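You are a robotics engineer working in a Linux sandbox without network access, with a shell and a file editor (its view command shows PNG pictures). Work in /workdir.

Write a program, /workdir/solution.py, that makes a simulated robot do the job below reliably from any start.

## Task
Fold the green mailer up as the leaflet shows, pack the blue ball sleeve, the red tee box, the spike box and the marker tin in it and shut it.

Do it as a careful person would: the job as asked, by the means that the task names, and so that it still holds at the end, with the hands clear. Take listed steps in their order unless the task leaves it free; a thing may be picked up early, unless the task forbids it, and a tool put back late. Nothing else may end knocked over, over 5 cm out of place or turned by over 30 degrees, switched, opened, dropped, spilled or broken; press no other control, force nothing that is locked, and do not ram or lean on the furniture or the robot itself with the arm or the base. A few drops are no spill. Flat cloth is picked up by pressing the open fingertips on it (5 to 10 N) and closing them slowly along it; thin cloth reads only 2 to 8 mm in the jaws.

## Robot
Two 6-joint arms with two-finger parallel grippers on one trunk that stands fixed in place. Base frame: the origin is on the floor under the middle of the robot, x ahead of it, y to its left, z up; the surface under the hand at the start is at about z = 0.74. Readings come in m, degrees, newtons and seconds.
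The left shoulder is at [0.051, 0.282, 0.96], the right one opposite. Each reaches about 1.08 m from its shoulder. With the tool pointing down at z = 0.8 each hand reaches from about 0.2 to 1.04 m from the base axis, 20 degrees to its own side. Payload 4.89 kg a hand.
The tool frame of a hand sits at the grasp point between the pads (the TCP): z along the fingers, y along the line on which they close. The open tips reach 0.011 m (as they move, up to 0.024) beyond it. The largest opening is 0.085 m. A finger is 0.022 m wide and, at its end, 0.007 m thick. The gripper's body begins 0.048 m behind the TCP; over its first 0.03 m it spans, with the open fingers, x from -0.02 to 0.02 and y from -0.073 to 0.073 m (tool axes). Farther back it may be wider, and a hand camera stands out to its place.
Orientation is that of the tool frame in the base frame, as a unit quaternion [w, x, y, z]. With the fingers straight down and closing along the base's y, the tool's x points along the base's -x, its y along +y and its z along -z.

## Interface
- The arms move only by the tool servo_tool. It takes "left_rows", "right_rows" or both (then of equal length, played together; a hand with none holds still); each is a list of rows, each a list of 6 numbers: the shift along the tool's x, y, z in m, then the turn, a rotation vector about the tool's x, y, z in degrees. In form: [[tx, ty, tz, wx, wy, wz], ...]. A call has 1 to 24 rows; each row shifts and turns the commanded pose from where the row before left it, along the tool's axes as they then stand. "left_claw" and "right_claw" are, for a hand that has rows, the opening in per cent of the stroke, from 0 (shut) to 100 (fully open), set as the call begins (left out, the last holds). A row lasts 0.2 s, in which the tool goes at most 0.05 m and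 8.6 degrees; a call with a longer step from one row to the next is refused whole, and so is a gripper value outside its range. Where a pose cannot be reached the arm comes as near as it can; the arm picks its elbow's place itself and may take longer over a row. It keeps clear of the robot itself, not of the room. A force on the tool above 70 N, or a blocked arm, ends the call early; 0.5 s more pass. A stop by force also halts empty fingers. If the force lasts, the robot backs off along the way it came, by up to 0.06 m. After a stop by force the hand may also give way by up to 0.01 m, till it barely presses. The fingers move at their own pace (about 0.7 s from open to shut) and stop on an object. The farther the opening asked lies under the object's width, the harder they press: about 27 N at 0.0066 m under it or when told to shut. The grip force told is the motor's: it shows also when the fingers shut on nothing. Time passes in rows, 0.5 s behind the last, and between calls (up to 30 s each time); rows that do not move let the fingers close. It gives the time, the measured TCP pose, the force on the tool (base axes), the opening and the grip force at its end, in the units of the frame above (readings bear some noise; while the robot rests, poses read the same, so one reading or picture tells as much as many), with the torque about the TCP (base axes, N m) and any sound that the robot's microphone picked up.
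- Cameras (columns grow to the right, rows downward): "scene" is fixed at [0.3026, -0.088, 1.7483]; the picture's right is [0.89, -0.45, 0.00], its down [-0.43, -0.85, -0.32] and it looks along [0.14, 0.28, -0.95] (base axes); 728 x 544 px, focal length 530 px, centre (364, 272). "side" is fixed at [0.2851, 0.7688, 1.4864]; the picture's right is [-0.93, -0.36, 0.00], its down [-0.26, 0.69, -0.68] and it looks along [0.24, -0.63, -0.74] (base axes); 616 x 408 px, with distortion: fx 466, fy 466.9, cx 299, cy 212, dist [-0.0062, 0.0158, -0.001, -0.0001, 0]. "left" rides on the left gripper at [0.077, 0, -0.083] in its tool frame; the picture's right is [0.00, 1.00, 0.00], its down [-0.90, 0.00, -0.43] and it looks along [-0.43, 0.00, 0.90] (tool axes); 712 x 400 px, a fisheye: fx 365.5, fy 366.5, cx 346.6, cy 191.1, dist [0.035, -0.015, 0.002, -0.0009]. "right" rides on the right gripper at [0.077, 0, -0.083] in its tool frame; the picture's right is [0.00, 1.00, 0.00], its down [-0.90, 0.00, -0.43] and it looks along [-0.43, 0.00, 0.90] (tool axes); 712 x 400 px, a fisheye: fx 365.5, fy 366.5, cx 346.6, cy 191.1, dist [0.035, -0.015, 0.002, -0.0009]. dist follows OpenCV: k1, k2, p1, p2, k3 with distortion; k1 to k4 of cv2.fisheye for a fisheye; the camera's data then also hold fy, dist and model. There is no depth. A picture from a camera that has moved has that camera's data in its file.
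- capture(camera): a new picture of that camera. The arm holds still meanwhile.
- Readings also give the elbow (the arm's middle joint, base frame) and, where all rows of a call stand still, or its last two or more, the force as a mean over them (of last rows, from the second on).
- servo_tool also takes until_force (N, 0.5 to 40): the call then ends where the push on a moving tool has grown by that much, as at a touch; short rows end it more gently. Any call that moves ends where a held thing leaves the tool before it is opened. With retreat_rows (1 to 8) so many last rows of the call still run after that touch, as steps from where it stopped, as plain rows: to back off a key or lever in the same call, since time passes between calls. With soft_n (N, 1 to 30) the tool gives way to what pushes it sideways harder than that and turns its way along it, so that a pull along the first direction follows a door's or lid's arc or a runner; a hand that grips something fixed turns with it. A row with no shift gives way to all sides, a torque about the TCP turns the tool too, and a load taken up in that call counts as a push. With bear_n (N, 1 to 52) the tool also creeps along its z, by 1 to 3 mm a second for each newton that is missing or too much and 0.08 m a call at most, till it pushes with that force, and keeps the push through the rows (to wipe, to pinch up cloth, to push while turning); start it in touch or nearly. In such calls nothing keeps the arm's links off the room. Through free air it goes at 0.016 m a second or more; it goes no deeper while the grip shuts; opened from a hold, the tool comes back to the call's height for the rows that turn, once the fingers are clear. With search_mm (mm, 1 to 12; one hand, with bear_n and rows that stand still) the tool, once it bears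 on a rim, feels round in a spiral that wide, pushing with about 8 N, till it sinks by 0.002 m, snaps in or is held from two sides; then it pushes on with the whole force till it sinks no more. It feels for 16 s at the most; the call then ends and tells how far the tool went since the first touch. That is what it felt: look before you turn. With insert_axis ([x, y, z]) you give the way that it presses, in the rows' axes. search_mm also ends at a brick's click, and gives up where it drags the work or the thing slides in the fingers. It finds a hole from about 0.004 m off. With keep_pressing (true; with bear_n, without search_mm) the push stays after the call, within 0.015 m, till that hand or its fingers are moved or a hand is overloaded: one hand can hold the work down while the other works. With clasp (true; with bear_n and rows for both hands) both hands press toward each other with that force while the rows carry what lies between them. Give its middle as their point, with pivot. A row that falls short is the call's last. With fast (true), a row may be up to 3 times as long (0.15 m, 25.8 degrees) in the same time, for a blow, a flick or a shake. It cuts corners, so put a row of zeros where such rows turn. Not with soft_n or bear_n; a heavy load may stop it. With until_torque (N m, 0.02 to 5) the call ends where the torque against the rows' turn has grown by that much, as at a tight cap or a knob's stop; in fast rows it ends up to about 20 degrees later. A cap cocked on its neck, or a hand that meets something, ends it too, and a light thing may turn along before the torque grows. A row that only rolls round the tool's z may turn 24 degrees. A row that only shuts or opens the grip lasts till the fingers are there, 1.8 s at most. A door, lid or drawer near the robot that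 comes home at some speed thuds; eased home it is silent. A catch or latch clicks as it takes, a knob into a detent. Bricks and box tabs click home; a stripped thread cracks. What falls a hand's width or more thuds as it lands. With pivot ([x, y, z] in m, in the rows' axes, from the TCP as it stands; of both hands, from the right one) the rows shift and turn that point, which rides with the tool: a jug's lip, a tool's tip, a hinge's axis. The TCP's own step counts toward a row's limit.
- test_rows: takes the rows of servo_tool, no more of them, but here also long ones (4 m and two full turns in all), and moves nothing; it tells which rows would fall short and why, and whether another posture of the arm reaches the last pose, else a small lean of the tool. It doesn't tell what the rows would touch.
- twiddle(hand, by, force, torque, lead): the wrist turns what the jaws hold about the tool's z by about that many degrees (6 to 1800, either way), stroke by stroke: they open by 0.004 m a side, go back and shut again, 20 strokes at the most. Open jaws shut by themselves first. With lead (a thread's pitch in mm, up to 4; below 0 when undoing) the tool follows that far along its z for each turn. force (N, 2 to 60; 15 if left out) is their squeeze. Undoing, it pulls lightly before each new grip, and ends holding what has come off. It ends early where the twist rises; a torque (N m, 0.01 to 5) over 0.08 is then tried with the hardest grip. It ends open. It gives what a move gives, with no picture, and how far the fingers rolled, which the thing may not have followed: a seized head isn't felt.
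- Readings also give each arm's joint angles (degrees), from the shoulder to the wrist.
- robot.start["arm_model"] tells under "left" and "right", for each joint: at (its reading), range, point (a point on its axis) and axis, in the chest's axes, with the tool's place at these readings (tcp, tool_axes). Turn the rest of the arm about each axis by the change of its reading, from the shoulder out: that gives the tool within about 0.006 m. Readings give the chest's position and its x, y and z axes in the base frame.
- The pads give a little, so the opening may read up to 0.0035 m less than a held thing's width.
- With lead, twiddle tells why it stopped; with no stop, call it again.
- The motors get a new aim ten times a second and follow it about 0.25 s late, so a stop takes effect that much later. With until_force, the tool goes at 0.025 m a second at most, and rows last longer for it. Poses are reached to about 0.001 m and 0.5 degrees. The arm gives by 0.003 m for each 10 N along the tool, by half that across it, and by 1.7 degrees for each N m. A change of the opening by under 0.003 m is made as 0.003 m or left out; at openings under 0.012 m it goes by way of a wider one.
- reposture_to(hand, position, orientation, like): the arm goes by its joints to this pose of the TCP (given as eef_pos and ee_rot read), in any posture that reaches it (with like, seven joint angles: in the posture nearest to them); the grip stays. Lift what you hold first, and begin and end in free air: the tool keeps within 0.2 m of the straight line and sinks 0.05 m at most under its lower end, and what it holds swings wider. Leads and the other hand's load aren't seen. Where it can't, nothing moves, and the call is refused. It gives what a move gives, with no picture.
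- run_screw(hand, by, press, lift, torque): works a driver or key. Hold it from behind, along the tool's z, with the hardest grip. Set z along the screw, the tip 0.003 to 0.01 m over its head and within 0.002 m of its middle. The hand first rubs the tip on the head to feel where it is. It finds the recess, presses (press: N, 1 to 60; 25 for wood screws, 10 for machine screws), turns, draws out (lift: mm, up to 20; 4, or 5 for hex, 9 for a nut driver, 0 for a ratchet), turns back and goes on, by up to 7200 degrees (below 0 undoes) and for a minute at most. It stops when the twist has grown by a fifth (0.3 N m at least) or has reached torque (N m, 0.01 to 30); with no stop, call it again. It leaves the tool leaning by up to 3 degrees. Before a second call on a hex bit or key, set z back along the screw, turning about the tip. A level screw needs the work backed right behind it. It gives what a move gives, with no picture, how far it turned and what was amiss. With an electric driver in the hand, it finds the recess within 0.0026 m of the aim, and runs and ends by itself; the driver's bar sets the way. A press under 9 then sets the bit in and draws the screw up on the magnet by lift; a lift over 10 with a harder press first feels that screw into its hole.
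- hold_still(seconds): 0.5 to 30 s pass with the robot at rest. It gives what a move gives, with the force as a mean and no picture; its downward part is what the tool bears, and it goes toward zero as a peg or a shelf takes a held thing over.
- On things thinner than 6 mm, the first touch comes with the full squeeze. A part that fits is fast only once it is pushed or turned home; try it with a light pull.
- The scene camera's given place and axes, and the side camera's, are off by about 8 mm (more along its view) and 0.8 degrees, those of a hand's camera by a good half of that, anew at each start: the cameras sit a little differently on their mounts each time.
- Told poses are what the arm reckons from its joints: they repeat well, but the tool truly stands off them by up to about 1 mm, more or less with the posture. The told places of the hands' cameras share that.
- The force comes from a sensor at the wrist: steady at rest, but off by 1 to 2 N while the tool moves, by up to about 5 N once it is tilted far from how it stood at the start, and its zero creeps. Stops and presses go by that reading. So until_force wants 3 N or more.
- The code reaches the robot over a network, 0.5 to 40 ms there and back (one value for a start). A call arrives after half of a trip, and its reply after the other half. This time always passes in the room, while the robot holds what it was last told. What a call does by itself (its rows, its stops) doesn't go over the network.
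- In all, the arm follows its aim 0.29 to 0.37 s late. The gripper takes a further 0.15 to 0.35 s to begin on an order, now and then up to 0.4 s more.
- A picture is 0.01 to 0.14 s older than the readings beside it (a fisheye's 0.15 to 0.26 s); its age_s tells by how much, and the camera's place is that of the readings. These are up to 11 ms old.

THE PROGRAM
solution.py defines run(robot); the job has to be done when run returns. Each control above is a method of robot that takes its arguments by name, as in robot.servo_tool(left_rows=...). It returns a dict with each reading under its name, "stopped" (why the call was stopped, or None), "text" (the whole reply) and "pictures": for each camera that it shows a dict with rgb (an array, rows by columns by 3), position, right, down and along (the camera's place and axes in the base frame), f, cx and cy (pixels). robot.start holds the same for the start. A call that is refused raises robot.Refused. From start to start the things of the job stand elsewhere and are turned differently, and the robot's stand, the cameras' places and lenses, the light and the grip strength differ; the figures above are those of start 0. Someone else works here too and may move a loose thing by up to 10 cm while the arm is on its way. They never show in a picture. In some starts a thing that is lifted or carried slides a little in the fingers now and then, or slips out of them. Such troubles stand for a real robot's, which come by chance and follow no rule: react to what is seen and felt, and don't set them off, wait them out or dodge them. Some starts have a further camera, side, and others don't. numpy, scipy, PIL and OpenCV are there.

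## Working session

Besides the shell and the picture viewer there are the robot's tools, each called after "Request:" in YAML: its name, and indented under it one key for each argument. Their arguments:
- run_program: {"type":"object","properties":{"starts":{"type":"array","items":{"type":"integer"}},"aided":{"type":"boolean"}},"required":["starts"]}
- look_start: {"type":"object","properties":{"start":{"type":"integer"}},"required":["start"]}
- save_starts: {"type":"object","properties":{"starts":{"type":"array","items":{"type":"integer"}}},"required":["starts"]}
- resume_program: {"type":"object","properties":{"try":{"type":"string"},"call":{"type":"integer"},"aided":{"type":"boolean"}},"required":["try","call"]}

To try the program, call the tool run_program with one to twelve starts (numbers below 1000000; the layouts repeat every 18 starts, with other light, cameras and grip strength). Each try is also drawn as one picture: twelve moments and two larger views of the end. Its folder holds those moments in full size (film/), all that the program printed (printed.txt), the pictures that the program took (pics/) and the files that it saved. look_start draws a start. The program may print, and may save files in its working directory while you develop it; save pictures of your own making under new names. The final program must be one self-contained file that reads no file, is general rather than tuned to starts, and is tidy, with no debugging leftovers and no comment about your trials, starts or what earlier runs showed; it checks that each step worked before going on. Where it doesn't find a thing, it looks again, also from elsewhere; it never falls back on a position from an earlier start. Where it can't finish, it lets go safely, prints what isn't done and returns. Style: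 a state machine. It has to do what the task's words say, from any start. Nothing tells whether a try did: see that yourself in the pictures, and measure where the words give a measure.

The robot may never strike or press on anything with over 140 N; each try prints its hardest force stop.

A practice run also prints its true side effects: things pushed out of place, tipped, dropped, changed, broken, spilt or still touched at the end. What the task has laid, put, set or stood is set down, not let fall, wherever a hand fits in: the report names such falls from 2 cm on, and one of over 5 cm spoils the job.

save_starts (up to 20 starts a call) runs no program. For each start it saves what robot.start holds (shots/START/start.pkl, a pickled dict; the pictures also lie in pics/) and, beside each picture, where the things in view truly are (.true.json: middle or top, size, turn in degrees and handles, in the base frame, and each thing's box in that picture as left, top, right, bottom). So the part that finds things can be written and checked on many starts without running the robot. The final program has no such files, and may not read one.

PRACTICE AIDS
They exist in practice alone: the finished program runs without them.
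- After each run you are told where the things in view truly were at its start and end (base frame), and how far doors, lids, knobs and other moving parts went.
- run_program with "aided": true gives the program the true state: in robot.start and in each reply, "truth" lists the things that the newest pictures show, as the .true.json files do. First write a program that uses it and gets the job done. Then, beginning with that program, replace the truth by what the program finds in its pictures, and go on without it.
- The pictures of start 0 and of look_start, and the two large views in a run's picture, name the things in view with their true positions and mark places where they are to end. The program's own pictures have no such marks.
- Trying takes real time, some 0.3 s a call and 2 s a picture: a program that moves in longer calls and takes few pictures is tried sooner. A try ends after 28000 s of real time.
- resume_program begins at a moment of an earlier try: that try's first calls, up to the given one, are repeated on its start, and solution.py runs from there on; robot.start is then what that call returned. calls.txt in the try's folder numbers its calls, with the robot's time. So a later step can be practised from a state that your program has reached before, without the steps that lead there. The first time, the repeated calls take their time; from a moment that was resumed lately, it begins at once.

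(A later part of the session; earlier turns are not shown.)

```bash
cd /workdir; cat src/p5_hands.py
```

```text
# ------------------------------------------------------------------ moving the hands

FULL_OPENING = 85.0


def mirrored(side, tool):
    return tool if side == RIGHT else np.diag([-1.0, 1, 1, 1]) @ tool @ np.diag([1.0, -1, 1, 1])


def in_steps(starts, paths, step):
    """Both hands' paths cut into rows of at most `step` mm and 8 degrees: a list of {side: pose}."""
    rows, last = [], {side: starts[side] for side in paths}
    for index in range(max(map(len, paths.values()))):
        goal = {side: path[min(index, len(path) - 1)] for side, path in paths.items()}
        count = int(max(max(np.linalg.norm(goal[side][:3, 3] - last[side][:3, 3]) / step,
                            np.degrees(np.linalg.norm(turn_between(last[side], goal[side]))) / 8)
                        for side in paths) - 1e-6) + 1
        rows += [{side: blend(last[side], goal[side], k / count) for side in paths} for k in range(1, count + 1)]
        last = goal
    return rows


class Hands:
    """Moves the hands along paths that are given in a frame on the table, each for its own side."""

    def __init__(self, robot):
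        self.robot, self.reading = robot, robot.start
        self.frame = np.eye(4)
        self.aims = self.tools()
        self.holds = {LEFT: None, RIGHT: None}

    def tools(self):
        return {side: pose(Rotation.from_quat(np.roll(self.reading[f"{hand}_ee_rot"], -1)).as_matrix(),
                           1000 * np.array(self.reading[f"{hand}_eef_pos"])) for side, hand in HAND.items()}

    def opening(self, side):
        return 1000 * self.reading[f"{HAND[side]}_gripper_width"]

    def force(self, side):
        return self.reading[f"{HAND[side]}_contact_force"] @ self.frame[:3, :3] * (side, 1, 1)

    def aim(self, side):
        return mirrored(side, inverse(self.frame) @ self.aims[side])

    def tip(self, side):
        tool = mirrored(side, inverse(self.frame) @ self.tools()[side])
        return apply(tool, (0, 0, tip_reach(self.opening(side))))

    def require(self, condition, trouble):
        if not condition:
            raise Failed(trouble)

    def wait(self, seconds):
        self.reading = self.robot.hold_still(seconds=float(max(seconds, 0.5)))

    def play(self, rows, openings, options):
        """One call of the robot; gives the row in which it stopped short, if it did."""
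        arguments = {f"{HAND[side]}_claw": 100 * opening / FULL_OPENING for side, opening in openings.items()}
        for side in rows[0]:
            poses = [self.aims[side]] + [row[side] for row in rows]
            arguments[f"{HAND[side]}_rows"] = [
                [*map(float, (inverse(a) @ b)[:3, 3] / 1000), *map(float, np.degrees(turn_between(a, b)))]
                for a, b in zip(poses, poses[1:])]
        self.reading = self.robot.servo_tool(**arguments, **options)
        if "out of reach" in self.reading["text"]:
            self.aims = {**self.aims, **{side: self.tools()[side] for side in rows[0]}}
            raise Failed("a pose is out of reach")
        if not self.reading["stopped"]:
            self.aims = {**self.aims, **rows[-1]}
            return None
        self.aims = self.tools()
        row = re.search(r"row (\d+)", self.reading["stopped"])
        return int(row.group(1)) if row else 1

    def follow(self, paths, openings, step=49, rest=0, **options):
        """Follow paths in the base frame; tells whether a touch ended them."""
        rows = in_steps(self.aims, paths, step)
        rows += rows[-1:] * rest
        for _ in range(20):
            idle = {side: [aim] for side, aim in self.aims.items() if side not in paths and self.holds[side]}
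            stop = self.play(rows[:24], openings, options)
            if stop is None:
                rows, openings = rows[24:], {}
                if not rows:
                    return False
                continue
            reason = self.reading["stopped"]
            if "as much as was asked" in reason:
                return True
            # Card that springs off an open finger counts as a held thing leaving the tool.
            self.require("held thing" in reason, reason)
            self.require(not any(self.holds[side] == "grip" for side in paths), "the grip slipped")
            if idle:
                self.follow(idle, {})
            rows = in_steps(self.aims, {side: [row[side] for row in rows[stop - 1:]] for side in paths}, step)
        raise Failed("a move keeps stopping")

    def move(self, paths, openings=None, **options):
        return self.follow({side: [self.frame @ mirrored(side, tool) for tool in path] for side, path in paths.items()},
                           openings or {}, **options)

    def go(self, side, path, opening=None, **options):
        return self.move({side: path}, None if opening is None else {side: opening}, **options)

    def raised(self, side, height):
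        """The hand's pose, moved straight up till its fingertips are at least that high."""
        return shifted(self.aim(side), dz=max(0, height - self.tip(side)[2]))

    def grip(self, side, tool, width, opening=0.0):
        """Go to the pose while the fingers close on something that should be `width` thick."""
        self.go(side, [tool], opening, rest=4)
        self.require(abs(self.opening(side) - width) < 1.4 + 0.08 * width,
                     f"the fingers closed to {self.opening(side):.1f} mm in place of {width:.0f}")
        self.holds[side] = "grip"

    def release(self, side, opening):
        self.holds[side] = None
        self.go(side, [self.aim(side)], opening, rest=3)

    def press(self, side, point, rotation, opening, force):
        """Come down on the point till the fingertips press with that force."""
        touch = shifted(tip_at(point, rotation, opening), dz=tip_support(rotation, (0, 0, 1), opening))
        self.go(side, [shifted(touch, dz=25), shifted(touch, dz=4)], opening)
        idle, depth = self.force(side)[2], force / 3
        for _ in range(4):
            self.go(side, [shifted(touch, dz=-depth)], step=4, rest=1)
            missing = force - (self.force(side)[2] - idle)
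            if missing < 2.5:
                break
            depth += min(missing / 2.8, 4)
        self.require(-20 < missing < 5, "the fingers met no firm surface where they expected one")
```

```bash
cd /workdir; cat src/p6_steps.py
```

```text
# ------------------------------------------------------------------ poses on the mailer

DOWN = attitude(0)
WATCH = tip_at((205, -15, 180), attitude(0, 26, 0), FULL_OPENING)

# Where a hand holds the mailer down: (u, v), attitude, opening, force.
SPOTS = {"back wall": ((20, 94), attitude(0, 22, 40), 0, 18),
         "floor": ((30, 18), attitude(0, 32, 15), 0, 17),
         "flap": ((195, 0), attitude(0, 10, 0), FULL_OPENING, 23),
         "inside": ((40, -1), attitude(-45, 12, -45), 0, 16)}

# The hand's lean, the way it leans and its camera's side, by the angle of the flap that it pushes.
EAR_HAND = {"back": [(-38, 40, 15, 0), (-15, 40, 0, 0), (10, 36, -10, -15), (35, 30, -30, -35),
                     (60, 24, -50, -60), (90, 20, -60, -80), (160, 20, -65, -90)],
            "front": [(-38, 10, 0, -45), (90, 12, 0, -60), (160, 20, 25, -90)]}
WING_HAND = [(-12, 35, 55, 0), (20, 32, 40, -5), (45, 28, 25, -15), (70, 25, 5, -30),
             (95, 25, -15, -40), (120, 30, -30, -45), (140, 40, -35, -45), (165, 50, -40, -45)]

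# prize: (how deep it is gripped, the camera's side, where it is set down: u, v, z).
# The sleeve is set down in the middle, where the gripper clears the walls, and pushed back from there.
PLACES = {SLEEVE.name: (15, 0, (0, 0, CARD)), SPIKES.name: (14, -90, (-14, -19, CARD)),
          TIN.name: (12, -90, (26, -21, CARD)), TEES.name: (7, 0, (-34, -18, CARD + SPIKES.height))}


def grip_width(prize):
    return prize.length if PLACES[prize.name][1] else prize.width


def edge_pose(hinge, azimuth, point, lean=0.0):
    """Shut fingers outside a flap, with their inner bottom edge at (outward, up) from its hinge."""
    place = hinge + point[0] * heading(azimuth)
    return tip_at((*place, point[1]), attitude(azimuth, lean, azimuth), at=(-TIP_X, 0))


def flap_pose(folds, name, point, gap, lean, toward, camera):
    """Shut fingers whose tip stands `gap` off a flap's outer face, at that point of the flat blank."""
    frame, rotation = panel_frames(folds)[name], attitude(camera, lean, toward)
    return tip_at(apply(frame, (*point, -CARD / 2 - gap - tip_support(rotation, frame[:3, 2]))), rotation)


def in_notch(corner, gap, height):
    """Shut fingers in the notch between a flat side wall and the ear behind (1) or before (-1) it."""
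    return tip_at((149 + TIP_X + gap, corner * (57.5 + TIP_Y + gap), height), DOWN)


def rolled(angle):
    """A turn of the tool about its closing line that leans the wrist toward the camera's side."""
    return pose(turn((0, 1, 0), -angle))


def end_grip(u, azimuth, lengths, angles, depth=6.0):
    """Fingers astride the last panel of a chain that starts at the back crease."""
    (out, up), slope = along_chain(lengths, angles, sum(lengths) - depth)
    return pose(attitude(0, 90 - slope, azimuth), (u, HALF_DEPTH + out * np.sign(azimuth), up))


def tuck_grip(u, back, lid, tuck, depth=5.0):
    return end_grip(u, 90, (BACK, LID, TUCK), (back, lid, tuck), depth)


def on_inner_wall(outer, rim, inner, along, gap=0.0):
    """(u, z) of a point that stands `gap` off the inner side wall's outer face."""
    point, _ = along_chain((OUTER, RIM, INNER), (outer, rim, inner), OUTER + RIM + along, CARD / 2 + gap)
    return point + (HALF_WIDTH, 0)


def astride(inner_tip, lean, opening):
    """Open fingers across a side wall, with the inner one's pad at (u, z)."""
    u, z = inner_tip + opening / 2 * heading(-lean)
    return tip_at((u, 0, z), attitude(-90, lean, 0), opening)


# ------------------------------------------------------------------ the folding and packing

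class Folder(Hands):
    """The steps of the job. Creases spring back, so each flap is bent well past its place and kept there."""

    far_hand = LEFT

    def fold(self, name):
        return self.mailer.folds.get(name, 0.0)

    def look(self, expected=None):
        raise NotImplementedError

    def leave(self, paths):
        """Leave by these paths for the places beside the mailer from which the hands' cameras see it."""
        self.holds.update(dict.fromkeys(paths))
        self.move(paths)
        self.move({side: [WATCH] for side in paths}, dict.fromkeys(paths, FULL_OPENING))

    def carry(self, goal):
        """Move both hands, and the mailer that they hold, to the goal's place."""
        shifts = [blend(self.frame, goal.frame, k / 4) @ inverse(self.frame) for k in range(1, 5)]
        self.mailer, self.frame = goal, goal.frame
        self.follow({side: [shift @ aim for shift in shifts] for side, aim in self.aims.items()}, {}, step=15)

    def hover(self, spot, height):
        place, rotation, opening, _ = SPOTS[spot]
        return tip_at((*place, height), rotation, opening)

    def hold(self, side, spot, by=()):
        """Hold the mailer down at that spot, unless the hand does so already."""
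        if self.holds[side] != spot:
            place, rotation, opening, force = SPOTS[spot]
            self.holds[side] = None
            self.go(side, [self.raised(side, 60), *by, self.hover(spot, 100)], opening)
            self.press(side, (*place, CARD), rotation, opening, force)
            self.holds[side] = spot

    def nick(self, side, hinge, azimuth, length, tighter):
        """Lift a flap that lies flat by pressing a finger against its cut edge, till its crease takes a set."""
        def at(out, up):
            return edge_pose(hinge, azimuth, (out, up), -3.5)

        def pushing():
            return (self.force(side) - idle)[:2] @ heading(azimuth)

        def lifted(angle):
            radius = length - give - tighter * min(angle / 40, 1)
            return at(*((reach + give - length, CARD / 2) + radius * heading(angle) + 1.9 * heading(angle - 90)))

        for _ in range(3):
            self.go(side, [at(length + 10, 30), at(length + 10, 4)], 0)
            idle, reach = self.force(side), length - 0.5
            self.go(side, [at(length + 7, -0.4), at(reach, -0.4)], step=4)
            for _ in range(5):
                if pushing() > 6.5:
                    break
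                reach -= min(2.5, (8.5 - pushing()) / 3.5)
                self.go(side, [at(reach, -0.4)])
            self.require(pushing() > 4, "the finger found no edge")
            give = pushing() / 3.5
            self.go(side, sweep(lifted, [0, 30], 11))
            if pushing() > 3.5:
                break
            self.go(side, [shifted(self.aim(side), *(12 * heading(azimuth)), 10)])
        self.require(pushing() > 3.5, "the edge slips off the finger")
        out, up = (length + 10) * heading(52) + (0, CARD / 2)
        self.go(side, sweep(lifted, [30, 58], 9) + [at(out, up), at(length + 14, up)])

    def scoop(self, side, u, azimuth, length, keys, roll=0.0):
        """Raise the edge of panels that hang on the back crease with the far one of the open fingers."""
        opening, way = 64, np.sign(azimuth)

        def under(angle, lean, depth):
            (out, up), _ = along_chain([length], [angle], off=CARD / 2)
            return tip_at((u, HALF_DEPTH + way * out, up), attitude(0, lean, azimuth), opening,
                          at=(0, -way * opening / 2)) @ pose(position=(0, 0, depth)) @ rolled(roll)

        beside = shifted(under(*keys[0]), dv=10 * way)
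        self.go(side, [shifted(beside, dz=80), beside, under(*keys[0])], opening)
        self.go(side, sweep(under, keys, 5))

    def cage(self, corner, goal):
        """Slide the flat blank between two fingers that stand in opposite notches of its outline."""
        def fingers(*stations):
            return {side: [in_notch(side * corner, gap, z) for gap, z in stations] for side in HAND}

        self.move(fingers((7, 80)), dict.fromkeys(HAND, 0))
        self.look()
        self.move(fingers((7, 80), (7, 6), (7, 0.4), (1.2, 0.4)))
        self.carry(goal)
        self.move(fingers((7, 0.4), (7, 80)))
        self.look()

    def slide(self, side, goal):
        """Slide the mailer by its front wall."""
        wall = end_grip(25, -90, (2 * HALF_DEPTH, FRONT), (0, 90), 7)
        self.leave({each: [self.raised(each, 100)] for each in HAND})
        self.go(side, [shifted(wall, 120, -20, 80), shifted(wall, dz=80), wall], 50)
        self.grip(side, wall, CARD)
        self.carry(goal)
        self.release(side, 40)
        self.leave({side: [shifted(wall, dz=80), shifted(wall, 120, -20, 80)]})
        self.look()

    def crease_back(self):
        """Bend the back crease from the front, where little force is needed, and stand the front wall up."""
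        def grip(tilt, front):
            return end_grip(25, -90, (2 * HALF_DEPTH, FRONT), (tilt, front), 7)

        hinge, length = (25, HALF_DEPTH), 2 * HALF_DEPTH + FRONT
        self.move({RIGHT: [self.hover("back wall", 100)], LEFT: [edge_pose(hinge, -90, (length + 10, 70))]},
                  dict.fromkeys(HAND, 0))
        self.look()
        self.hold(RIGHT, "back wall")
        if self.fold("tilt") + self.fold("back") < 9:
            self.nick(LEFT, hinge, -90, length, 3)
        self.scoop(LEFT, 25, -90, length, [(8, 10, 12), (25, 20, 20), (66, 20, 27)])
        self.grip(LEFT, grip(70, 0), CARD)
        self.wait(2)
        self.go(LEFT, sweep(grip, [(70, 0), (34, 56)], 6))
        self.holds[RIGHT] = None
        self.go(RIGHT, [shifted(self.aim(RIGHT), 30, 10, 40), shifted(self.aim(RIGHT), 110, -20, 130)])
        self.go(LEFT, sweep(grip, [(34, 56), (0, 90)], 5))
        self.hold(RIGHT, "floor")
        self.release(LEFT, 64)
        self.leave({LEFT: [shifted(self.aim(LEFT), dv=-22), shifted(self.aim(LEFT), 0, -22, 70)]})
        self.look({"tilt": 0, "back": 26, "front": 42})

    def raise_front(self):
        def by_edge(angle, drop):
            return edge_pose(hinge, -90, along_chain([FRONT], [angle], off=CARD / 2)[0] - (0, drop))

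        def by_face(angle, along, lean):
            return edge_pose(hinge, -90, along_chain([FRONT], [angle], along, CARD / 2)[0], lean)

        hinge = (30, -HALF_DEPTH)
        self.hold(RIGHT, "floor")
        self.go(LEFT, [edge_pose(hinge, -90, (74, 100)), edge_pose(hinge, -90, (70, 14))]
                + sweep(by_edge, [(25, 16), (90, 14)], 5) + sweep(by_face, [(90, 51, 0), (156, 53, 0)], 7), 0)
        since = self.reading["t"]
        self.holds[RIGHT] = None
        self.go(RIGHT, [self.hover("floor", 90), self.hover("flap", 100)], FULL_OPENING)
        self.look({"front": 152, "left front ear": -50, "right front ear": -50})
        self.hold(RIGHT, "flap")
        self.wait(9 - (self.reading["t"] - since))
        path = sweep(by_face, [(156, 53, 0), (80, 56, 5)], 6)
        self.go(LEFT, path)
        self.leave({LEFT: [shifted(path[-1], 0, -10, 80)]})
        self.look({"front": 90, "left front ear": -28, "right front ear": -28})

    def raise_back(self):
        """Swing the back wall over by the tuck flap, and press it down with the other hand."""
        def tuck(back, lid, flap, depth=5):
            return tuck_grip(10, back, lid, flap, depth) @ rolled(roll)

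        def on_wall(angle, gap):
            (out, up), _ = along_chain([BACK], [angle], 52, CARD / 2 + gap)
            return tip_at((55, HALF_DEPTH + out, up), attitude(0, 15, 0), at=(-TIP_X, TIP_Y))

        side, roll = self.far_hand, 20 if self.far_hand == RIGHT else 0
        self.hold(-side, "flap")
        if self.holds[side]:
            self.leave({side: [self.raised(side, 100)]})
        start = np.clip(self.fold("back") - 7, 10, 70)
        self.scoop(side, 10, 90, BACK + LID + TUCK, [(start, 10, 14), ((start + 84) / 2, 10, 17), (84, 4, 29)], roll)
        self.grip(side, tuck(88, 1, 1), CARD)
        self.go(side, sweep(tuck, [(88, 1, 1), (105, 6, -16), (138, 6, -39)], 4))
        above = shifted(on_wall(135, 0), dz=70)
        self.holds[-side] = None
        self.go(-side, [self.hover("flap", 120), above, on_wall(135, 8)], 0)
        self.move({-side: sweep(on_wall, [(135, 8), (156, 0)], 5), side: sweep(tuck, [(138, 6, -39), (149, -26, -33)], 5)})
        self.wait(9)
        self.move({-side: sweep(on_wall, [(156, 0), (135, 8)], 3) + [above],
                   side: sweep(tuck, [(149, -26, -33), (135, 3, -33)], 3)})
        self.hold(-side, "flap", [self.hover("flap", 120)])
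        self.go(side, sweep(tuck, [(135, 3, -33), (92, 8, 12), (92, 0, -2)], 4))
        self.release(side, 50)
        self.leave({side: [tuck(92, 0, -2, -40), shifted(tuck(92, 0, -2, -40), 180)]})
        self.look({"back": 88, "lid": 0, "tuck": 0, "left back ear": -12, "right back ear": -12})

    def turn_flap(self, side, name, at, start, entry, leave):
        """Sweep a flap round its crease from outside, keep it overbent, and let it come back."""
        before = shifted(at(start, 10), *entry)
        self.go(side, [shifted(before, 20, 0, 60), before, at(start, 10)], 0)
        self.go(side, sweep(at, [(start, 0), (159, 0)], 16))
        self.wait(8)
        path = sweep(at, [(159, 0), (88, 6)], 5)
        self.go(side, path + [shifted(path[-1], *leave)])
        self.leave({side: [self.raised(side, 120)]})
        self.look({name: 91})

    def fold_ear(self, side, wall):
        def at(angle, gap):
            return flap_pose({wall: self.fold(wall), f"right {wall} ear": angle}, f"right {wall} ear",
                             (137.5, 84.5 if wall == "back" else -84.5), gap, *lookup(EAR_HAND[wall], angle))

        name = f"{HAND[side]} {wall} ear"
        if self.holds[side]:
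            self.leave({side: [self.raised(side, 100)]})
        self.hold(-side, "flap")
        self.turn_flap(side, name, at, -34 if wall == "back" else -44, (30, 0, 25), (35, 0, 0))

    def square_walls(self):
        """Push the front and back walls upright again after the ears have eased them outward."""
        def at(*points):
            return [tip_at(point, DOWN) for point in points]

        def behind(*points):
            return [tip_at(point, attitude(0, 20, 0)) for point in points]

        self.hold(LEFT, "flap")
        self.go(RIGHT, at((20, -102, 110), (20, -102, 52)), 0)
        self.go(RIGHT, at((20, -62.5, 52)), step=8, rest=1)
        self.go(RIGHT, at((20, -95, 52), (20, -100, 110)) + behind((205, -60, 200), (205, 140, 215), (60, 140, 215)))
        self.go(RIGHT, behind((60, 37, 215)), step=14, rest=1)
        self.go(RIGHT, behind((60, 110, 215), (205, 110, 215)))
        self.leave({RIGHT: [self.aim(RIGHT)], LEFT: [self.hover("flap", 100)]})
        self.look({"front": 90, "back": 88, "tuck": 5})

    def grip_wall(self):
        """Hold the box by its latched right wall."""
        if self.holds[RIGHT] != "grip":
            wall = tip_at((97.3, 0, 35), attitude(-90), 9)
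            self.go(RIGHT, [shifted(wall, dz=70), wall], 32)
            self.grip(RIGHT, wall, 9.6)

    def fold_side(self, side):
        """Bend the three creases of a side wall one by one, then squeeze it till its tabs drop into the floor."""
        def pushing(outer, rim, inner, along, gap, drop, lean):
            u, z = on_inner_wall(outer, rim, inner, along, gap)
            return edge_pose((0, -8), 0, (u, max(z - drop, 1.5)), lean)

        def folding(outer, rim, inner, lean, gap):
            return astride(on_inner_wall(outer, rim, inner, 40, gap), lean, opening)

        def closing(rim, inner, along, height):
            tip = on_inner_wall(90, rim, inner, along)
            out, up = (102.3, height) - tip
            return tip, max(0, np.degrees(np.arctan2(-up, out))), np.hypot(out, up)

        hand, hinge = HAND[side], (HALF_WIDTH + OUTER + RIM, 0)
        if side == RIGHT:
            self.hold(LEFT, "inside", [shifted(self.hover("inside", 110), 160, -45), shifted(self.hover("inside", 110), 0, -35)])
        else:
            self.grip_wall()
        self.look()
        self.go(side, [edge_pose(hinge, 0, (INNER + 10, 110))], 0)
        self.nick(side, hinge, 0, INNER, 1.5)

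        self.go(side, [edge_pose((0, -8), 0, (250, 8))]
                + sweep(pushing, [(outer, 8, inner, INNER, -1, drop, 0) for outer, inner, drop in
                                  ((0, 12, 16), (0, 27, 20), (5, 44, 20), (15, 54, 20), (28, 54, 20))], 3))
        keys = [(28, 8, 54, 45.5, -1, 0, 0), (60, 8, 56, 45.5, 0, 0, 0), (92, 8, 56, 45.5, 0, 0, 0)]
        self.go(side, sweep(pushing, keys, 4), rest=10)
        self.go(side, sweep(pushing, [keys[-1], (60, 8, 36, 45.5, 0, 0, 0), (40, 8, 25, 45.5, 10, 0, 0)], 3))

        keys = [(46, 0, 30, 11, 0, 0, 25), (90, 4, 38, 11, 0, 0, 5), (91, 30, 45, 11, 0, 0, -8),
                (91, 60, 45, 11, 0, 0, -15), (91, 80, 45, 11, 0, 0, -18)]
        self.go(side, [pushing(46, 0, 30, 11, 22, 0, 25), pushing(*keys[0])] + sweep(pushing, keys, 3))
        for _ in range(4):
            height = self.tip(side)[2]
            if height > 69.9:
                self.go(side, [shifted(self.aim(side), dz=-min(3, 1.3 * (height - 69.3)))])
        self.wait(2)
        self.go(side, sweep(pushing, [(91, 90, 45, 11, 0, 0, -18), (88, 55, 35, 11, 2, 0, -5),
                                      (60, 45, 30, 11, 8, 0, 0), (45, 40, 30, 11, 25, 0, 0)], 2))

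        _, lean, opening = closing(53, 41, 40, 29)
        self.go(side, [self.raised(side, 130), folding(50, 48, 33, 50, 50), folding(50, 48, 33, 50, 12)], opening)
        self.go(side, sweep(folding, [(50, 48, 33, 50, 12), (50, 48, 33, 50, 0), (70, 50, 35, 46, 0),
                                      (90, 53, 41, lean, 0)], 3))
        for key in ((68, 47, 40, 29), (75, 55, 42, 28), (80, 64, 46, 25), (82, 73, 50, 22), (82, 82, 52, 20)):
            tip, lean, opening = closing(*key)
            self.go(side, [astride(tip, lean, opening)], opening)
        for inner, opening in ((85.2, 17), (89.2, 13), (92.2, 10), (94, 7)):
            self.go(side, [astride((inner, 19), 0, opening)], opening, rest=1)
        squeezed = self.opening(side)
        self.release(side, 16)
        self.go(side, [self.raised(side, 90)])
        self.require(squeezed < 11.5, f"the {hand} wall does not close")
        self.press(side, (97, 0, 70), attitude(-90), 0, 17)
        self.leave({each: [self.raised(each, 115)] for each in {side, LEFT}})
        self.look({f"{hand} outer": 90, f"{hand} rim": 81, f"{hand} inner": 99})

    def open_lid(self):
        """Bend the lid back out of the way, which also creases the tuck flap."""
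        def tuck(lid, flap, depth=5):
            return tuck_grip(30, 89, lid, flap, depth)

        self.grip_wall()
        seen = tuck_grip(30, self.fold("back"), self.fold("lid"), self.fold("tuck"))
        clear = seen @ pose(position=(0, 0, -65))
        self.go(LEFT, [shifted(clear, 170), clear, seen], 60)
        self.grip(LEFT, seen, CARD)
        self.go(LEFT, sweep(tuck, [(self.fold("lid"), self.fold("tuck")), (-51, 95)], 8))
        self.wait(6)
        self.go(LEFT, sweep(tuck, [(-51, 95), (-24, 52)], 4))
        self.release(LEFT, 40)
        self.release(RIGHT, 30)
        self.move({LEFT: [tuck(-24, 52, -50)], RIGHT: [shifted(self.aim(RIGHT), 0, -20, 0)]})
        self.leave({LEFT: [shifted(self.aim(LEFT), 170)], RIGHT: [self.raised(RIGHT, 110)]})
        self.look({"lid": -25, "tuck": 52})

    def pick(self, prize):
        raise NotImplementedError

    def put(self, prize):
        """Set the gripped prize down in the box, and push it aside where the next one needs room."""
        depth, camera, (u, v, floor) = PLACES[prize.name]
        width = grip_width(prize)
        height = floor + prize.height - depth

        def at(u, v, z):
            return tip_at((u, v, z), attitude(camera), width)

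        self.go(RIGHT, [at(200, -70, 118), at(u, -30, 118), at(u, min(v, -4), 78 + prize.height - depth)], step=40)
        touched = self.go(RIGHT, [at(u, v, 62 + prize.height - depth), at(u, v, height - 6)], step=10, until_force=4)
        self.require(touched and self.tip(RIGHT)[2] < height + 12, f"the {prize.name} does not go down into the box")
        self.release(RIGHT, width + 6)
        self.go(RIGHT, [self.raised(RIGHT, 70), at(u, -22, 110)])

    def nudge(self, start, end, height):
        """Push something along the box's floor with the shut fingers."""
        rotation = attitude(-90, 3, -90)
        self.go(RIGHT, [tip_at((*start, 100), rotation), tip_at((*start, 75), rotation)], 0)
        blocked = self.go(RIGHT, [tip_at((*start, height), rotation)], step=10, until_force=6)
        self.require(not blocked, "there is no room for the fingers beside a prize")
        self.go(RIGHT, [tip_at((*end, height), rotation)], step=8, rest=1)
        back = np.add(end, start) / 2
        self.go(RIGHT, [tip_at((*back, height), rotation), tip_at((*back, 110), rotation)])

    def pack(self, prize):
        self.pick(prize)
        self.put(prize)

    def fold_wing(self, side):
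        def at(angle, gap):
            return flap_pose({"back": 89, "lid": -24, "right wing": angle}, "right wing", (132, 191), gap,
                             *lookup(WING_HAND, angle))

        name = f"{HAND[side]} wing"
        self.leave({RIGHT: [self.raised(RIGHT, 110)]})
        grip = tuck_grip(10, 89, -24, 52, 10) @ rolled(25)
        clear = grip @ pose(position=(0, 0, -70))
        self.go(-side, [shifted(clear, 150), clear, grip], 60)
        self.grip(-side, grip, CARD)
        self.turn_flap(side, name, at, -8, (45, 0, 15), (55, 0, 10))
        self.release(-side, 40)
        self.leave({-side: [clear, shifted(clear, 150)]})
        self.look({"lid": -24, "tuck": 52})

    def shut_lid(self):
        """Bring the lid down with the tuck flap squeezed inward between the fingers, and ease it in."""
        opening = 38

        def from_behind(lid, tuck, gap):
            (out, up), slope = along_chain((BACK, LID, TUCK), (89, lid, tuck), BACK + LID + 36, CARD / 2 + gap)
            corner = TIP_Y * np.clip((190 - slope) / 20, 0, 1)
            return tip_at((0, HALF_DEPTH + out, up), DOWN, opening, at=(0, opening / 2 + corner))

        def over_crease(lid, tuck, lean):
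            """The pose astride the crease, and how far from it the rear finger rests on the lid."""
            crease, slope = along_chain((BACK, LID), (90, lid))
            span = opening * heading(lean) + CARD / 2 * (heading(slope + tuck - 90) - heading(slope - 90))
            on_tuck, on_lid = np.linalg.solve(-np.array([heading(slope + tuck), heading(slope)]).T, span)
            out, up = (crease + on_tuck * heading(slope + tuck) + CARD / 2 * heading(slope + tuck - 90)
                       + opening / 2 * heading(lean))
            return tip_at((0, HALF_DEPTH + out, up), attitude(0, lean, -90), opening), on_lid

        first = from_behind(-24, 52, 18)
        self.go(LEFT, [shifted(first, 190, -40, 40), shifted(first, dz=50), first], opening - 2)
        self.go(LEFT, sweep(from_behind, [(-24, 52, 18), (-24, 52, 0), (0, 95, 0)], 4))
        keys = [(15, 112, 0), (30, 120, 0), (45, 124, 8), (57, 124, 17), (67, 123, 24)]
        self.go(LEFT, [over_crease(*keys[0])[0]], step=10)
        for pair in zip(keys, keys[1:]):
            self.go(LEFT, sweep(lambda *key: over_crease(*key)[0], pair, 3))
        along = BACK + LID - over_crease(*keys[-1])[1]
        for lid, lean, wider in ((73, 22, 41), (79, 16, 48), (85, 10, 62), (92, 8, 66)):
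            (out, up), _ = along_chain((BACK, LID), (90, lid), along, CARD / 2)
            self.go(LEFT, [tip_at((0, HALF_DEPTH + out, up), attitude(0, lean, -90), wider, at=(0, -wider / 2))],
                    wider, step=3)
        self.wait(5)
        self.leave({LEFT: [self.raised(LEFT, 160)]})
        self.look({"lid": 88, "tuck": 92})

    def seat_lid(self):
        self.go(LEFT, [tip_at((0, -40, 110), DOWN), tip_at((0, -40, 80), DOWN)], 0)
        self.go(LEFT, [tip_at((0, -40, 64), DOWN)], step=3, rest=2)
        self.wait(5)
        self.leave({LEFT: [self.raised(LEFT, 130)]})
        self.look({"lid": 90, "tuck": 90})
```

```bash
cd /workdir; cat src/p7_plan.py src/p8_job.py
```

```text
# ------------------------------------------------------------------ where on the table to work

class Rehearsal(Folder):
    """Goes through steps without the robot and collects the poses that they ask of the hands."""

    def __init__(self, actions, folds, far_hand=LEFT):
        self.mailer, self.frame, self.reading = Mailer(0, 0, 0, dict(folds)), np.eye(4), {"t": 0}
        self.aims = {side: mirrored(side, WATCH) for side in HAND}
        self.holds, self.far_hand, self.kept = dict.fromkeys(HAND), far_hand, [self.aims]
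        for action in actions:
            action(self)
        self.poses = {side: np.array([aims[side] for aims in self.kept]) for side in HAND}

    def play(self, rows, openings, options):
        for row in rows:
            self.aims = {**self.aims, **row}
            wrists = [apply(aims[side], (60, 0, -250)) for side in HAND for aims in (self.aims, self.kept[-1])]
            if max(np.linalg.norm(np.diff(wrists, axis=0)[::2], axis=1)) > (12 if row is rows[-1] else 45):
                self.kept.append(self.aims)

    def look(self, expected=None):
        self.mailer.folds.update(expected or {})

    def tools(self):
        return self.aims

    def opening(self, side):
        return 0.0

    def force(self, side):
        return np.zeros(3)

    def ignore(self, *arguments):
        pass

    require = wait = carry = pick = ignore


def hand_margins(table, frame, poses):
    """The least spare reach, gap between the arms and gap to things on the table over these poses."""
    tools = {side: frame @ poses[side] for side in HAND}
    (left, radii, left_spare), (right, _, right_spare) = (arm_shape(side, tools[side]) for side in (LEFT, RIGHT))
    squares = (left ** 2).sum(-1)[:, :, None] + (right ** 2).sum(-1)[:, None] - 2 * left @ right.transpose(0, 2, 1)
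    apart = (np.sqrt(squares.min(0)) - radii[:, None] - radii).min()
    both = np.concatenate(list(tools.values()))
    spheres = HAND_SPHERES[:, :3] @ both[:, :3, :3].transpose(0, 2, 1) + both[:, None, :3, 3]
    return min(left_spare.min(), right_spare.min()), apart, (table.clearance(spheres) - HAND_SPHERES[:, 3]).min()


def shortfall(margins, wanted):
    """A cost that grows slowly as margins fall below those wanted, and fast once they are used up."""
    return float((np.maximum(0, np.subtract(wanted, margins)) ** 2 + 10 * np.minimum(0, margins) ** 2).sum())


def best_place(table, mailer, work, carrying):
    """The place where the rehearsed work fits best: (cost there, cost of staying, mailer there).

    `carrying` is the rehearsal of how the hands take hold of the mailer to slide it.
    """
    card = np.vstack([apply(frame, EDGES[name][0][::3]) for name, frame in panel_frames(mailer.folds).items()])
    pressed = [(u, v, 0) for u, v in rectangle(-200, 200, -45, 45)]
    here = min(5, table.clearance(apply(mailer.frame, card)).min())

    def cost(step):
        frame = mailer.changed(("x", "y", "yaw"), step).frame
        total = shortfall([*hand_margins(table, frame, work.poses), table.clearance(apply(frame, card)).min(),
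                           table.support(apply(frame, pressed)).min()], [28, 10, 25, 22, 15])
        if any(step):
            frames = [blend(mailer.frame, frame, share) for share in (0, 0.25, 0.5, 0.75, 1)]
            margins = np.min([hand_margins(table, between, carrying.poses) for between in frames[::2]], axis=0)
            passing = min(table.clearance(apply(between, card)).min() for between in frames) - here
            total += 60 + shortfall([*margins, passing], [12, 0, 8, 0])
        return total + 0.004 * (step[0] ** 2 + step[1] ** 2) + 0.04 * step[2] ** 2

    steps = [(x, y, wrapped(yaw - mailer.yaw))
             for x in range(-120, 121, 60) for y in range(-120, 121, 60) for yaw in (-135, -112, -90)]
    simplex = np.vstack([np.zeros(3), np.diag([25, 25, 8])])
    found = min((minimize(cost, start, method="Nelder-Mead", options={"initial_simplex": start + simplex, "maxfev": 70})
                 for start in sorted(steps, key=cost)[:2]), key=lambda result: result.fun)
    return found.fun, cost((0, 0, 0)), mailer.changed(("x", "y", "yaw"), found.x)
# ------------------------------------------------------------------ the job

ASIDE = tip_at((480, 0, 330), attitude(0, 30, 0), FULL_OPENING)
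OVERHEAD = tip_at((140, 0, 190), attitude(-80, 8, 0), FULL_OPENING)
CAMERAS = ("scene", "left", "right")
PRIZES = (SLEEVE, SPIKES, TIN, TEES)
WELL_SEEN, SURE_MATCH = 0.55, 0.93


class Job(Folder):
    """Adds what takes eyes: finding things, choosing where to work, picking, and getting out of trouble."""

    def __init__(self, robot):
        super().__init__(robot)
        self.mounts, self.places, self.made = {}, {}, set()
        self.mailer, self.table, self.board, self.carried = Mailer(450, 35, -90), None, None, None

    def views(self, cameras=CAMERAS):
        self.wait(0.5)
        tools = self.tools()
        for side in HAND:
            free = not self.holds[side] and np.linalg.norm(self.force(side)) < 4
            if free and np.linalg.norm((tools[side] - self.aims[side])[:3, 3]) > 2:
                self.aims[side] = tools[side]
        return [View(camera, self.robot.capture(camera=camera)["pictures"][camera], tools, self.mounts)
                for camera in cameras]

    def views_from(self, frame, tool):
        """Pictures with both hands at that pose of a frame on the table."""
        self.follow({side: [frame @ mirrored(side, tool)] for side in HAND}, dict.fromkeys(HAND, FULL_OPENING))
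        return self.views()

    def survey(self):
        """Find the flat blank, true the cameras up on it, and chart what else is on the table."""
        self.mounts.clear()
        aside = self.views_from(on_table(450, 35, -90), ASIDE)
        mailer, seen, _ = fit_mailer(aside[:1], search_mailer(aside[0], Mailer(0, 0, 0), range(0, 360, 10)))
        self.require(seen > WELL_SEEN, "the mailer is not to be seen")
        self.frame = on_table(np.clip(mailer.x, 440, 650), mailer.y, -90)
        views = aside + self.views_from(self.frame, WATCH) + self.views_from(self.frame, OVERHEAD)
        mailer, _, _ = fit_mailer([view for view in views if view.camera != "scene"], mailer, reaches=(50, 30, 14))
        self.mailer, seen, _ = fit_mailer(views, mailer, cameras=CAMERAS, reaches=(30, 14, 8, 4, 3, 3))
        self.require(seen > 0.7, "the pictures of the mailer do not agree")
        self.frame = self.mailer.frame
        self.chart(aside[0])

    def chart(self, view):
        found = [find_thing([view], replace(prize, x=600, y=0), 500) for prize in PRIZES if prize.name not in self.made]
        found = [prize for prize, match in found if match > SURE_MATCH]
        if self.board is None:
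            self.require(found, "no prize is to be seen")
            x, y = np.median([(prize.x, prize.y) for prize in found], axis=0)
            self.board, _ = find_thing([view], replace(BOARD, x=x, y=y), 120)
        self.places = {prize.name: find_thing([view], prize, 12, self.board)[0] for prize in found}
        self.table = Table(view, self.mailer, [self.board, *self.places.values()])

    def loose_folds(self):
        """The folds that have been bent and that no latched wall fixes."""
        latched = [hand for hand in HAND.values() if self.fold(f"{hand} outer") > 82]
        return [name for name in self.mailer.folds if name in ("lid", "tuck", "left wing", "right wing")
                or not (len(latched) == 2 or name.split()[0] in latched)]

    def sight(self, views, mailer, doubted):
        """The mailer as the views show it, starting from a guess in which the doubted folds may be far off."""
        doubts = {**dict.fromkeys(self.loose_folds(), 3), **dict.fromkeys(doubted, 12)}
        mailer, _, _ = fit_mailer(views, mailer, doubts, reaches=(14, 8))
        return fit_mailer(views, scan_folds(views, mailer, doubted), doubts)[:2]

    def look(self, expected=None):
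        """Bring the mailer's place and folds up to date; `expected` are the folds that should have changed."""
        expected = expected or {}
        guess = replace(self.mailer, folds={**self.mailer.folds, **expected})
        views = self.views()
        mailer, seen = self.sight(views, guess, expected)
        if seen < WELL_SEEN:
            other = search_mailer(views[0], guess, range(-40, 41, 8))
            mailer, seen = max((mailer, seen), self.sight(views, other, expected), key=lambda pair: pair[1])
        self.require(seen > 0.3, "the mailer is not to be seen")
        self.mailer, self.frame = mailer, mailer.frame
        self.require(np.hypot(mailer.x - guess.x, mailer.y - guess.y) < 25, "the mailer has been moved")

    def make_room(self, states, far_hands, carries):
        """Slide the mailer to where the arms have room for these states, unless they have it already."""
        actions = [STATES[state].action for state in states if not STATES[state].done(self, state)]
        for _ in range(3):
            plans = []
            for far_hand in far_hands:
                work = Rehearsal(actions, self.mailer.folds, far_hand)
                for carry in carries:
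                    carrying = Rehearsal([lambda hands: carry(hands, None)], self.mailer.folds)
                    there, here, goal = best_place(self.table, self.mailer, work, carrying)
                    handicap = 300 if far_hand == RIGHT else 0
                    plans += [(here + handicap - 100, far_hand, None, None), (there + handicap, far_hand, carry, goal)]
            _, self.far_hand, carry, goal = min(plans, key=lambda plan: plan[0])
            if carry is None:
                return
            carry(self, goal)

    def place_blank(self):
        self.make_room(FIRST_FOLDS, (LEFT, RIGHT), [methodcall("cage", corner) for corner in (-1, 1)])

    def place_tray(self):
        self.make_room(LATER_STEPS, (LEFT,), [methodcall("slide", side) for side in HAND])

    def over(self, prize, height):
        """The pose for gripping the prize, with the fingertips at that height."""
        u, v, _ = apply(inverse(self.frame), (prize.x, prize.y, 0))
        camera = prize.yaw - self.mailer.yaw + PLACES[prize.name][1]
        camera = -90 if prize.is_round else wrapped(camera + 45, 180) - 45
        return tip_at((u, v, height), attitude(camera), grip_width(prize))

    def seek(self, prize):
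        """Look for the prize all over the table, with the hands out of the way."""
        self.leave({side: [self.raised(side, 130)] for side in HAND})
        self.chart(self.views_from(on_table(450, 35, -90), ASIDE)[0])
        self.move({side: [WATCH] for side in HAND})
        self.require(prize.name in self.places, f"the {prize.name} is not to be seen")

    def pick(self, prize):
        if prize.name not in self.places:
            self.seek(prize)
        opening = grip_width(prize) + 18
        self.go(RIGHT, [self.raised(RIGHT, 118)] + [shifted(self.raised(RIGHT, 118), 200)] * int(self.tip(RIGHT)[0] < 150))
        for _ in range(3):
            last = self.places.pop(prize.name)
            self.go(RIGHT, [self.over(last, 118)], opening)
            prize, match = find_thing(self.views(("scene", "right")), last, 115, self.board)
            self.require(match > SURE_MATCH, f"the {prize.name} is no longer there")
            self.places[prize.name] = prize
            if np.hypot(prize.x - last.x, prize.y - last.y) < 10:
                break
        top = prize.base + prize.height
        grip = self.over(prize, top - PLACES[prize.name][0])
        self.go(RIGHT, [self.over(prize, top + 25)])
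        self.require(not self.go(RIGHT, [grip], step=10, until_force=6), f"the fingers land on the {prize.name}")
        self.grip(RIGHT, grip, grip_width(prize) - 1, grip_width(prize) - 8)
        self.carried = grip
        self.go(RIGHT, [shifted(grip, dz=30), self.over(prize, 118)], step=40)

    def put(self, prize):
        super().put(prize)
        self.carried = None

    def let_go(self):
        """Put back what the hand carries, free both hands and take them out beside the mailer."""
        if self.carried is not None and self.holds[RIGHT] and self.opening(RIGHT) > 30:
            height = shifted(self.carried, dz=110)
            self.go(RIGHT, [self.raised(RIGHT, 118), tip_at((200, -70, 118), self.aim(RIGHT)[:3, :3]), height])
            self.go(RIGHT, [shifted(self.carried, dz=-4)], step=10, until_force=4)
        self.carried = None
        for side in sorted(HAND, key=lambda side: self.holds[side] in SPOTS):
            if self.holds[side] == "grip":
                self.release(side, min(self.opening(side) + 22, FULL_OPENING))
            self.holds[side] = None
            if self.tip(side)[0] < 170 or self.tip(side)[2] < 150:
                self.go(side, [self.aim(side) @ pose(position=(0, 0, -45))])
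                self.go(side, [self.raised(side, 280 if self.tip(side)[0] < 170 else 150)])
                self.go(side, [shifted(self.aim(side), max(0, 205 - self.tip(side)[0]))])
            self.leave({side: [self.aim(side)]})

    def recover(self, state):
        """After a failed step: get clear and see how things stand."""
        self.made -= {"place the blank", "place the tray"}
        if self.table is None:
            return
        for action in (self.let_go, self.let_go, lambda: self.look({name: self.fold(name) for name in STATES[state].folds})):
            try:
                action()
            except Failed as trouble:
                print(f"while recovering: {trouble}")


def methodcall(name, *first):
    return lambda hands, *more: getattr(hands, name)(*first, *more)


@dataclass
class State:
    """An action, the folds that it bends, and the test that its result stands."""
    action: object
    folds: tuple = ()
    test: object = None
    once: bool = False

    def done(self, job, name):
        return (name in job.made or not self.once) and (self.test is None or self.test(job))


def bent(**least):
    return lambda job: all(job.fold(name.replace("_", " ")) > angle for name, angle in least.items())


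STATES = {
    "survey": State(methodcall("survey"), once=True),
    "place the blank": State(methodcall("place_blank"), test=lambda job: "place the blank" in job.made or job.fold("front") > 15),
    "crease the back": State(methodcall("crease_back"), ("tilt", "back", "front"), bent(back=12, front=15)),
    "raise the front wall": State(methodcall("raise_front"), ("front",), bent(front=68)),
    "raise the back wall": State(methodcall("raise_back"), ("back", "lid", "tuck"), bent(back=68)),
    "place the tray": State(methodcall("place_tray"), test=lambda job: "place the tray" in job.made or job.fold("lid") > 20),
    **{f"fold the {hand} {wall} ear": State(methodcall("fold_ear", side, wall), (f"{hand} {wall} ear",),
                                            bent(**{f"{hand} {wall} ear": 60}))
       for side, hand in HAND.items() for wall in ("back", "front")},
    "square the walls": State(methodcall("square_walls"), ("front", "back"), bent(front=78, back=78), once=True),
    **{f"latch the {hand} wall": State(methodcall("fold_side", side), (f"{hand} outer", f"{hand} rim", f"{hand} inner"),
                                       bent(**{f"{hand} outer": 82}))
       for side, hand in reversed(HAND.items())},
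    "open the lid": State(methodcall("open_lid"), ("lid", "tuck"),
                          lambda job: job.fold("lid") < -12 or TEES.name in job.made and not 15 < job.fold("lid") < 78),
    SLEEVE.name: State(methodcall("pack", SLEEVE), once=True),
    "push the sleeve back": State(methodcall("nudge", (0, -39), (0, -1), 34), once=True),
    SPIKES.name: State(methodcall("pack", SPIKES), once=True),
    "push the spike box aside": State(methodcall("nudge", (28, -19), (-4, -19), 14), once=True),
    TIN.name: State(methodcall("pack", TIN), once=True),
    TEES.name: State(methodcall("pack", TEES), once=True),
    **{f"fold the {hand} wing": State(methodcall("fold_wing", side), (f"{hand} wing",), bent(**{f"{hand} wing": 75}))
       for side, hand in reversed(HAND.items())},
    "shut the lid": State(methodcall("shut_lid"), ("lid", "tuck"), bent(lid=78)),
    "seat the lid": State(methodcall("seat_lid"), ("lid",), bent(lid=84), once=True),
}
FIRST_FOLDS, LATER_STEPS = list(STATES)[2:5], list(STATES)[6:]
ATTEMPTS = 4


def work(job):
    """The state machine: the next state is always the first one whose result does not stand."""
    attempts = dict.fromkeys(STATES, 0)
    while waiting := [name for name, state in STATES.items() if not state.done(job, name)]:
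        name = waiting[0]
        attempts[name] += 1
        if attempts[name] > (ATTEMPTS if not name.startswith("place") else 30):
            job.recover(name)
            print("Not done:", "; ".join(waiting))
            return
        try:
            STATES[name].action(job)
            job.made.add(name)
            job.require(STATES[name].done(job, name), "it did not hold")
        except Failed as trouble:
            print(f"{name}: {trouble}")
            job.made.discard(name)
            job.recover(name)
    print("The mailer is folded, packed and shut.")


def run(robot):
    work(Job(robot))
```

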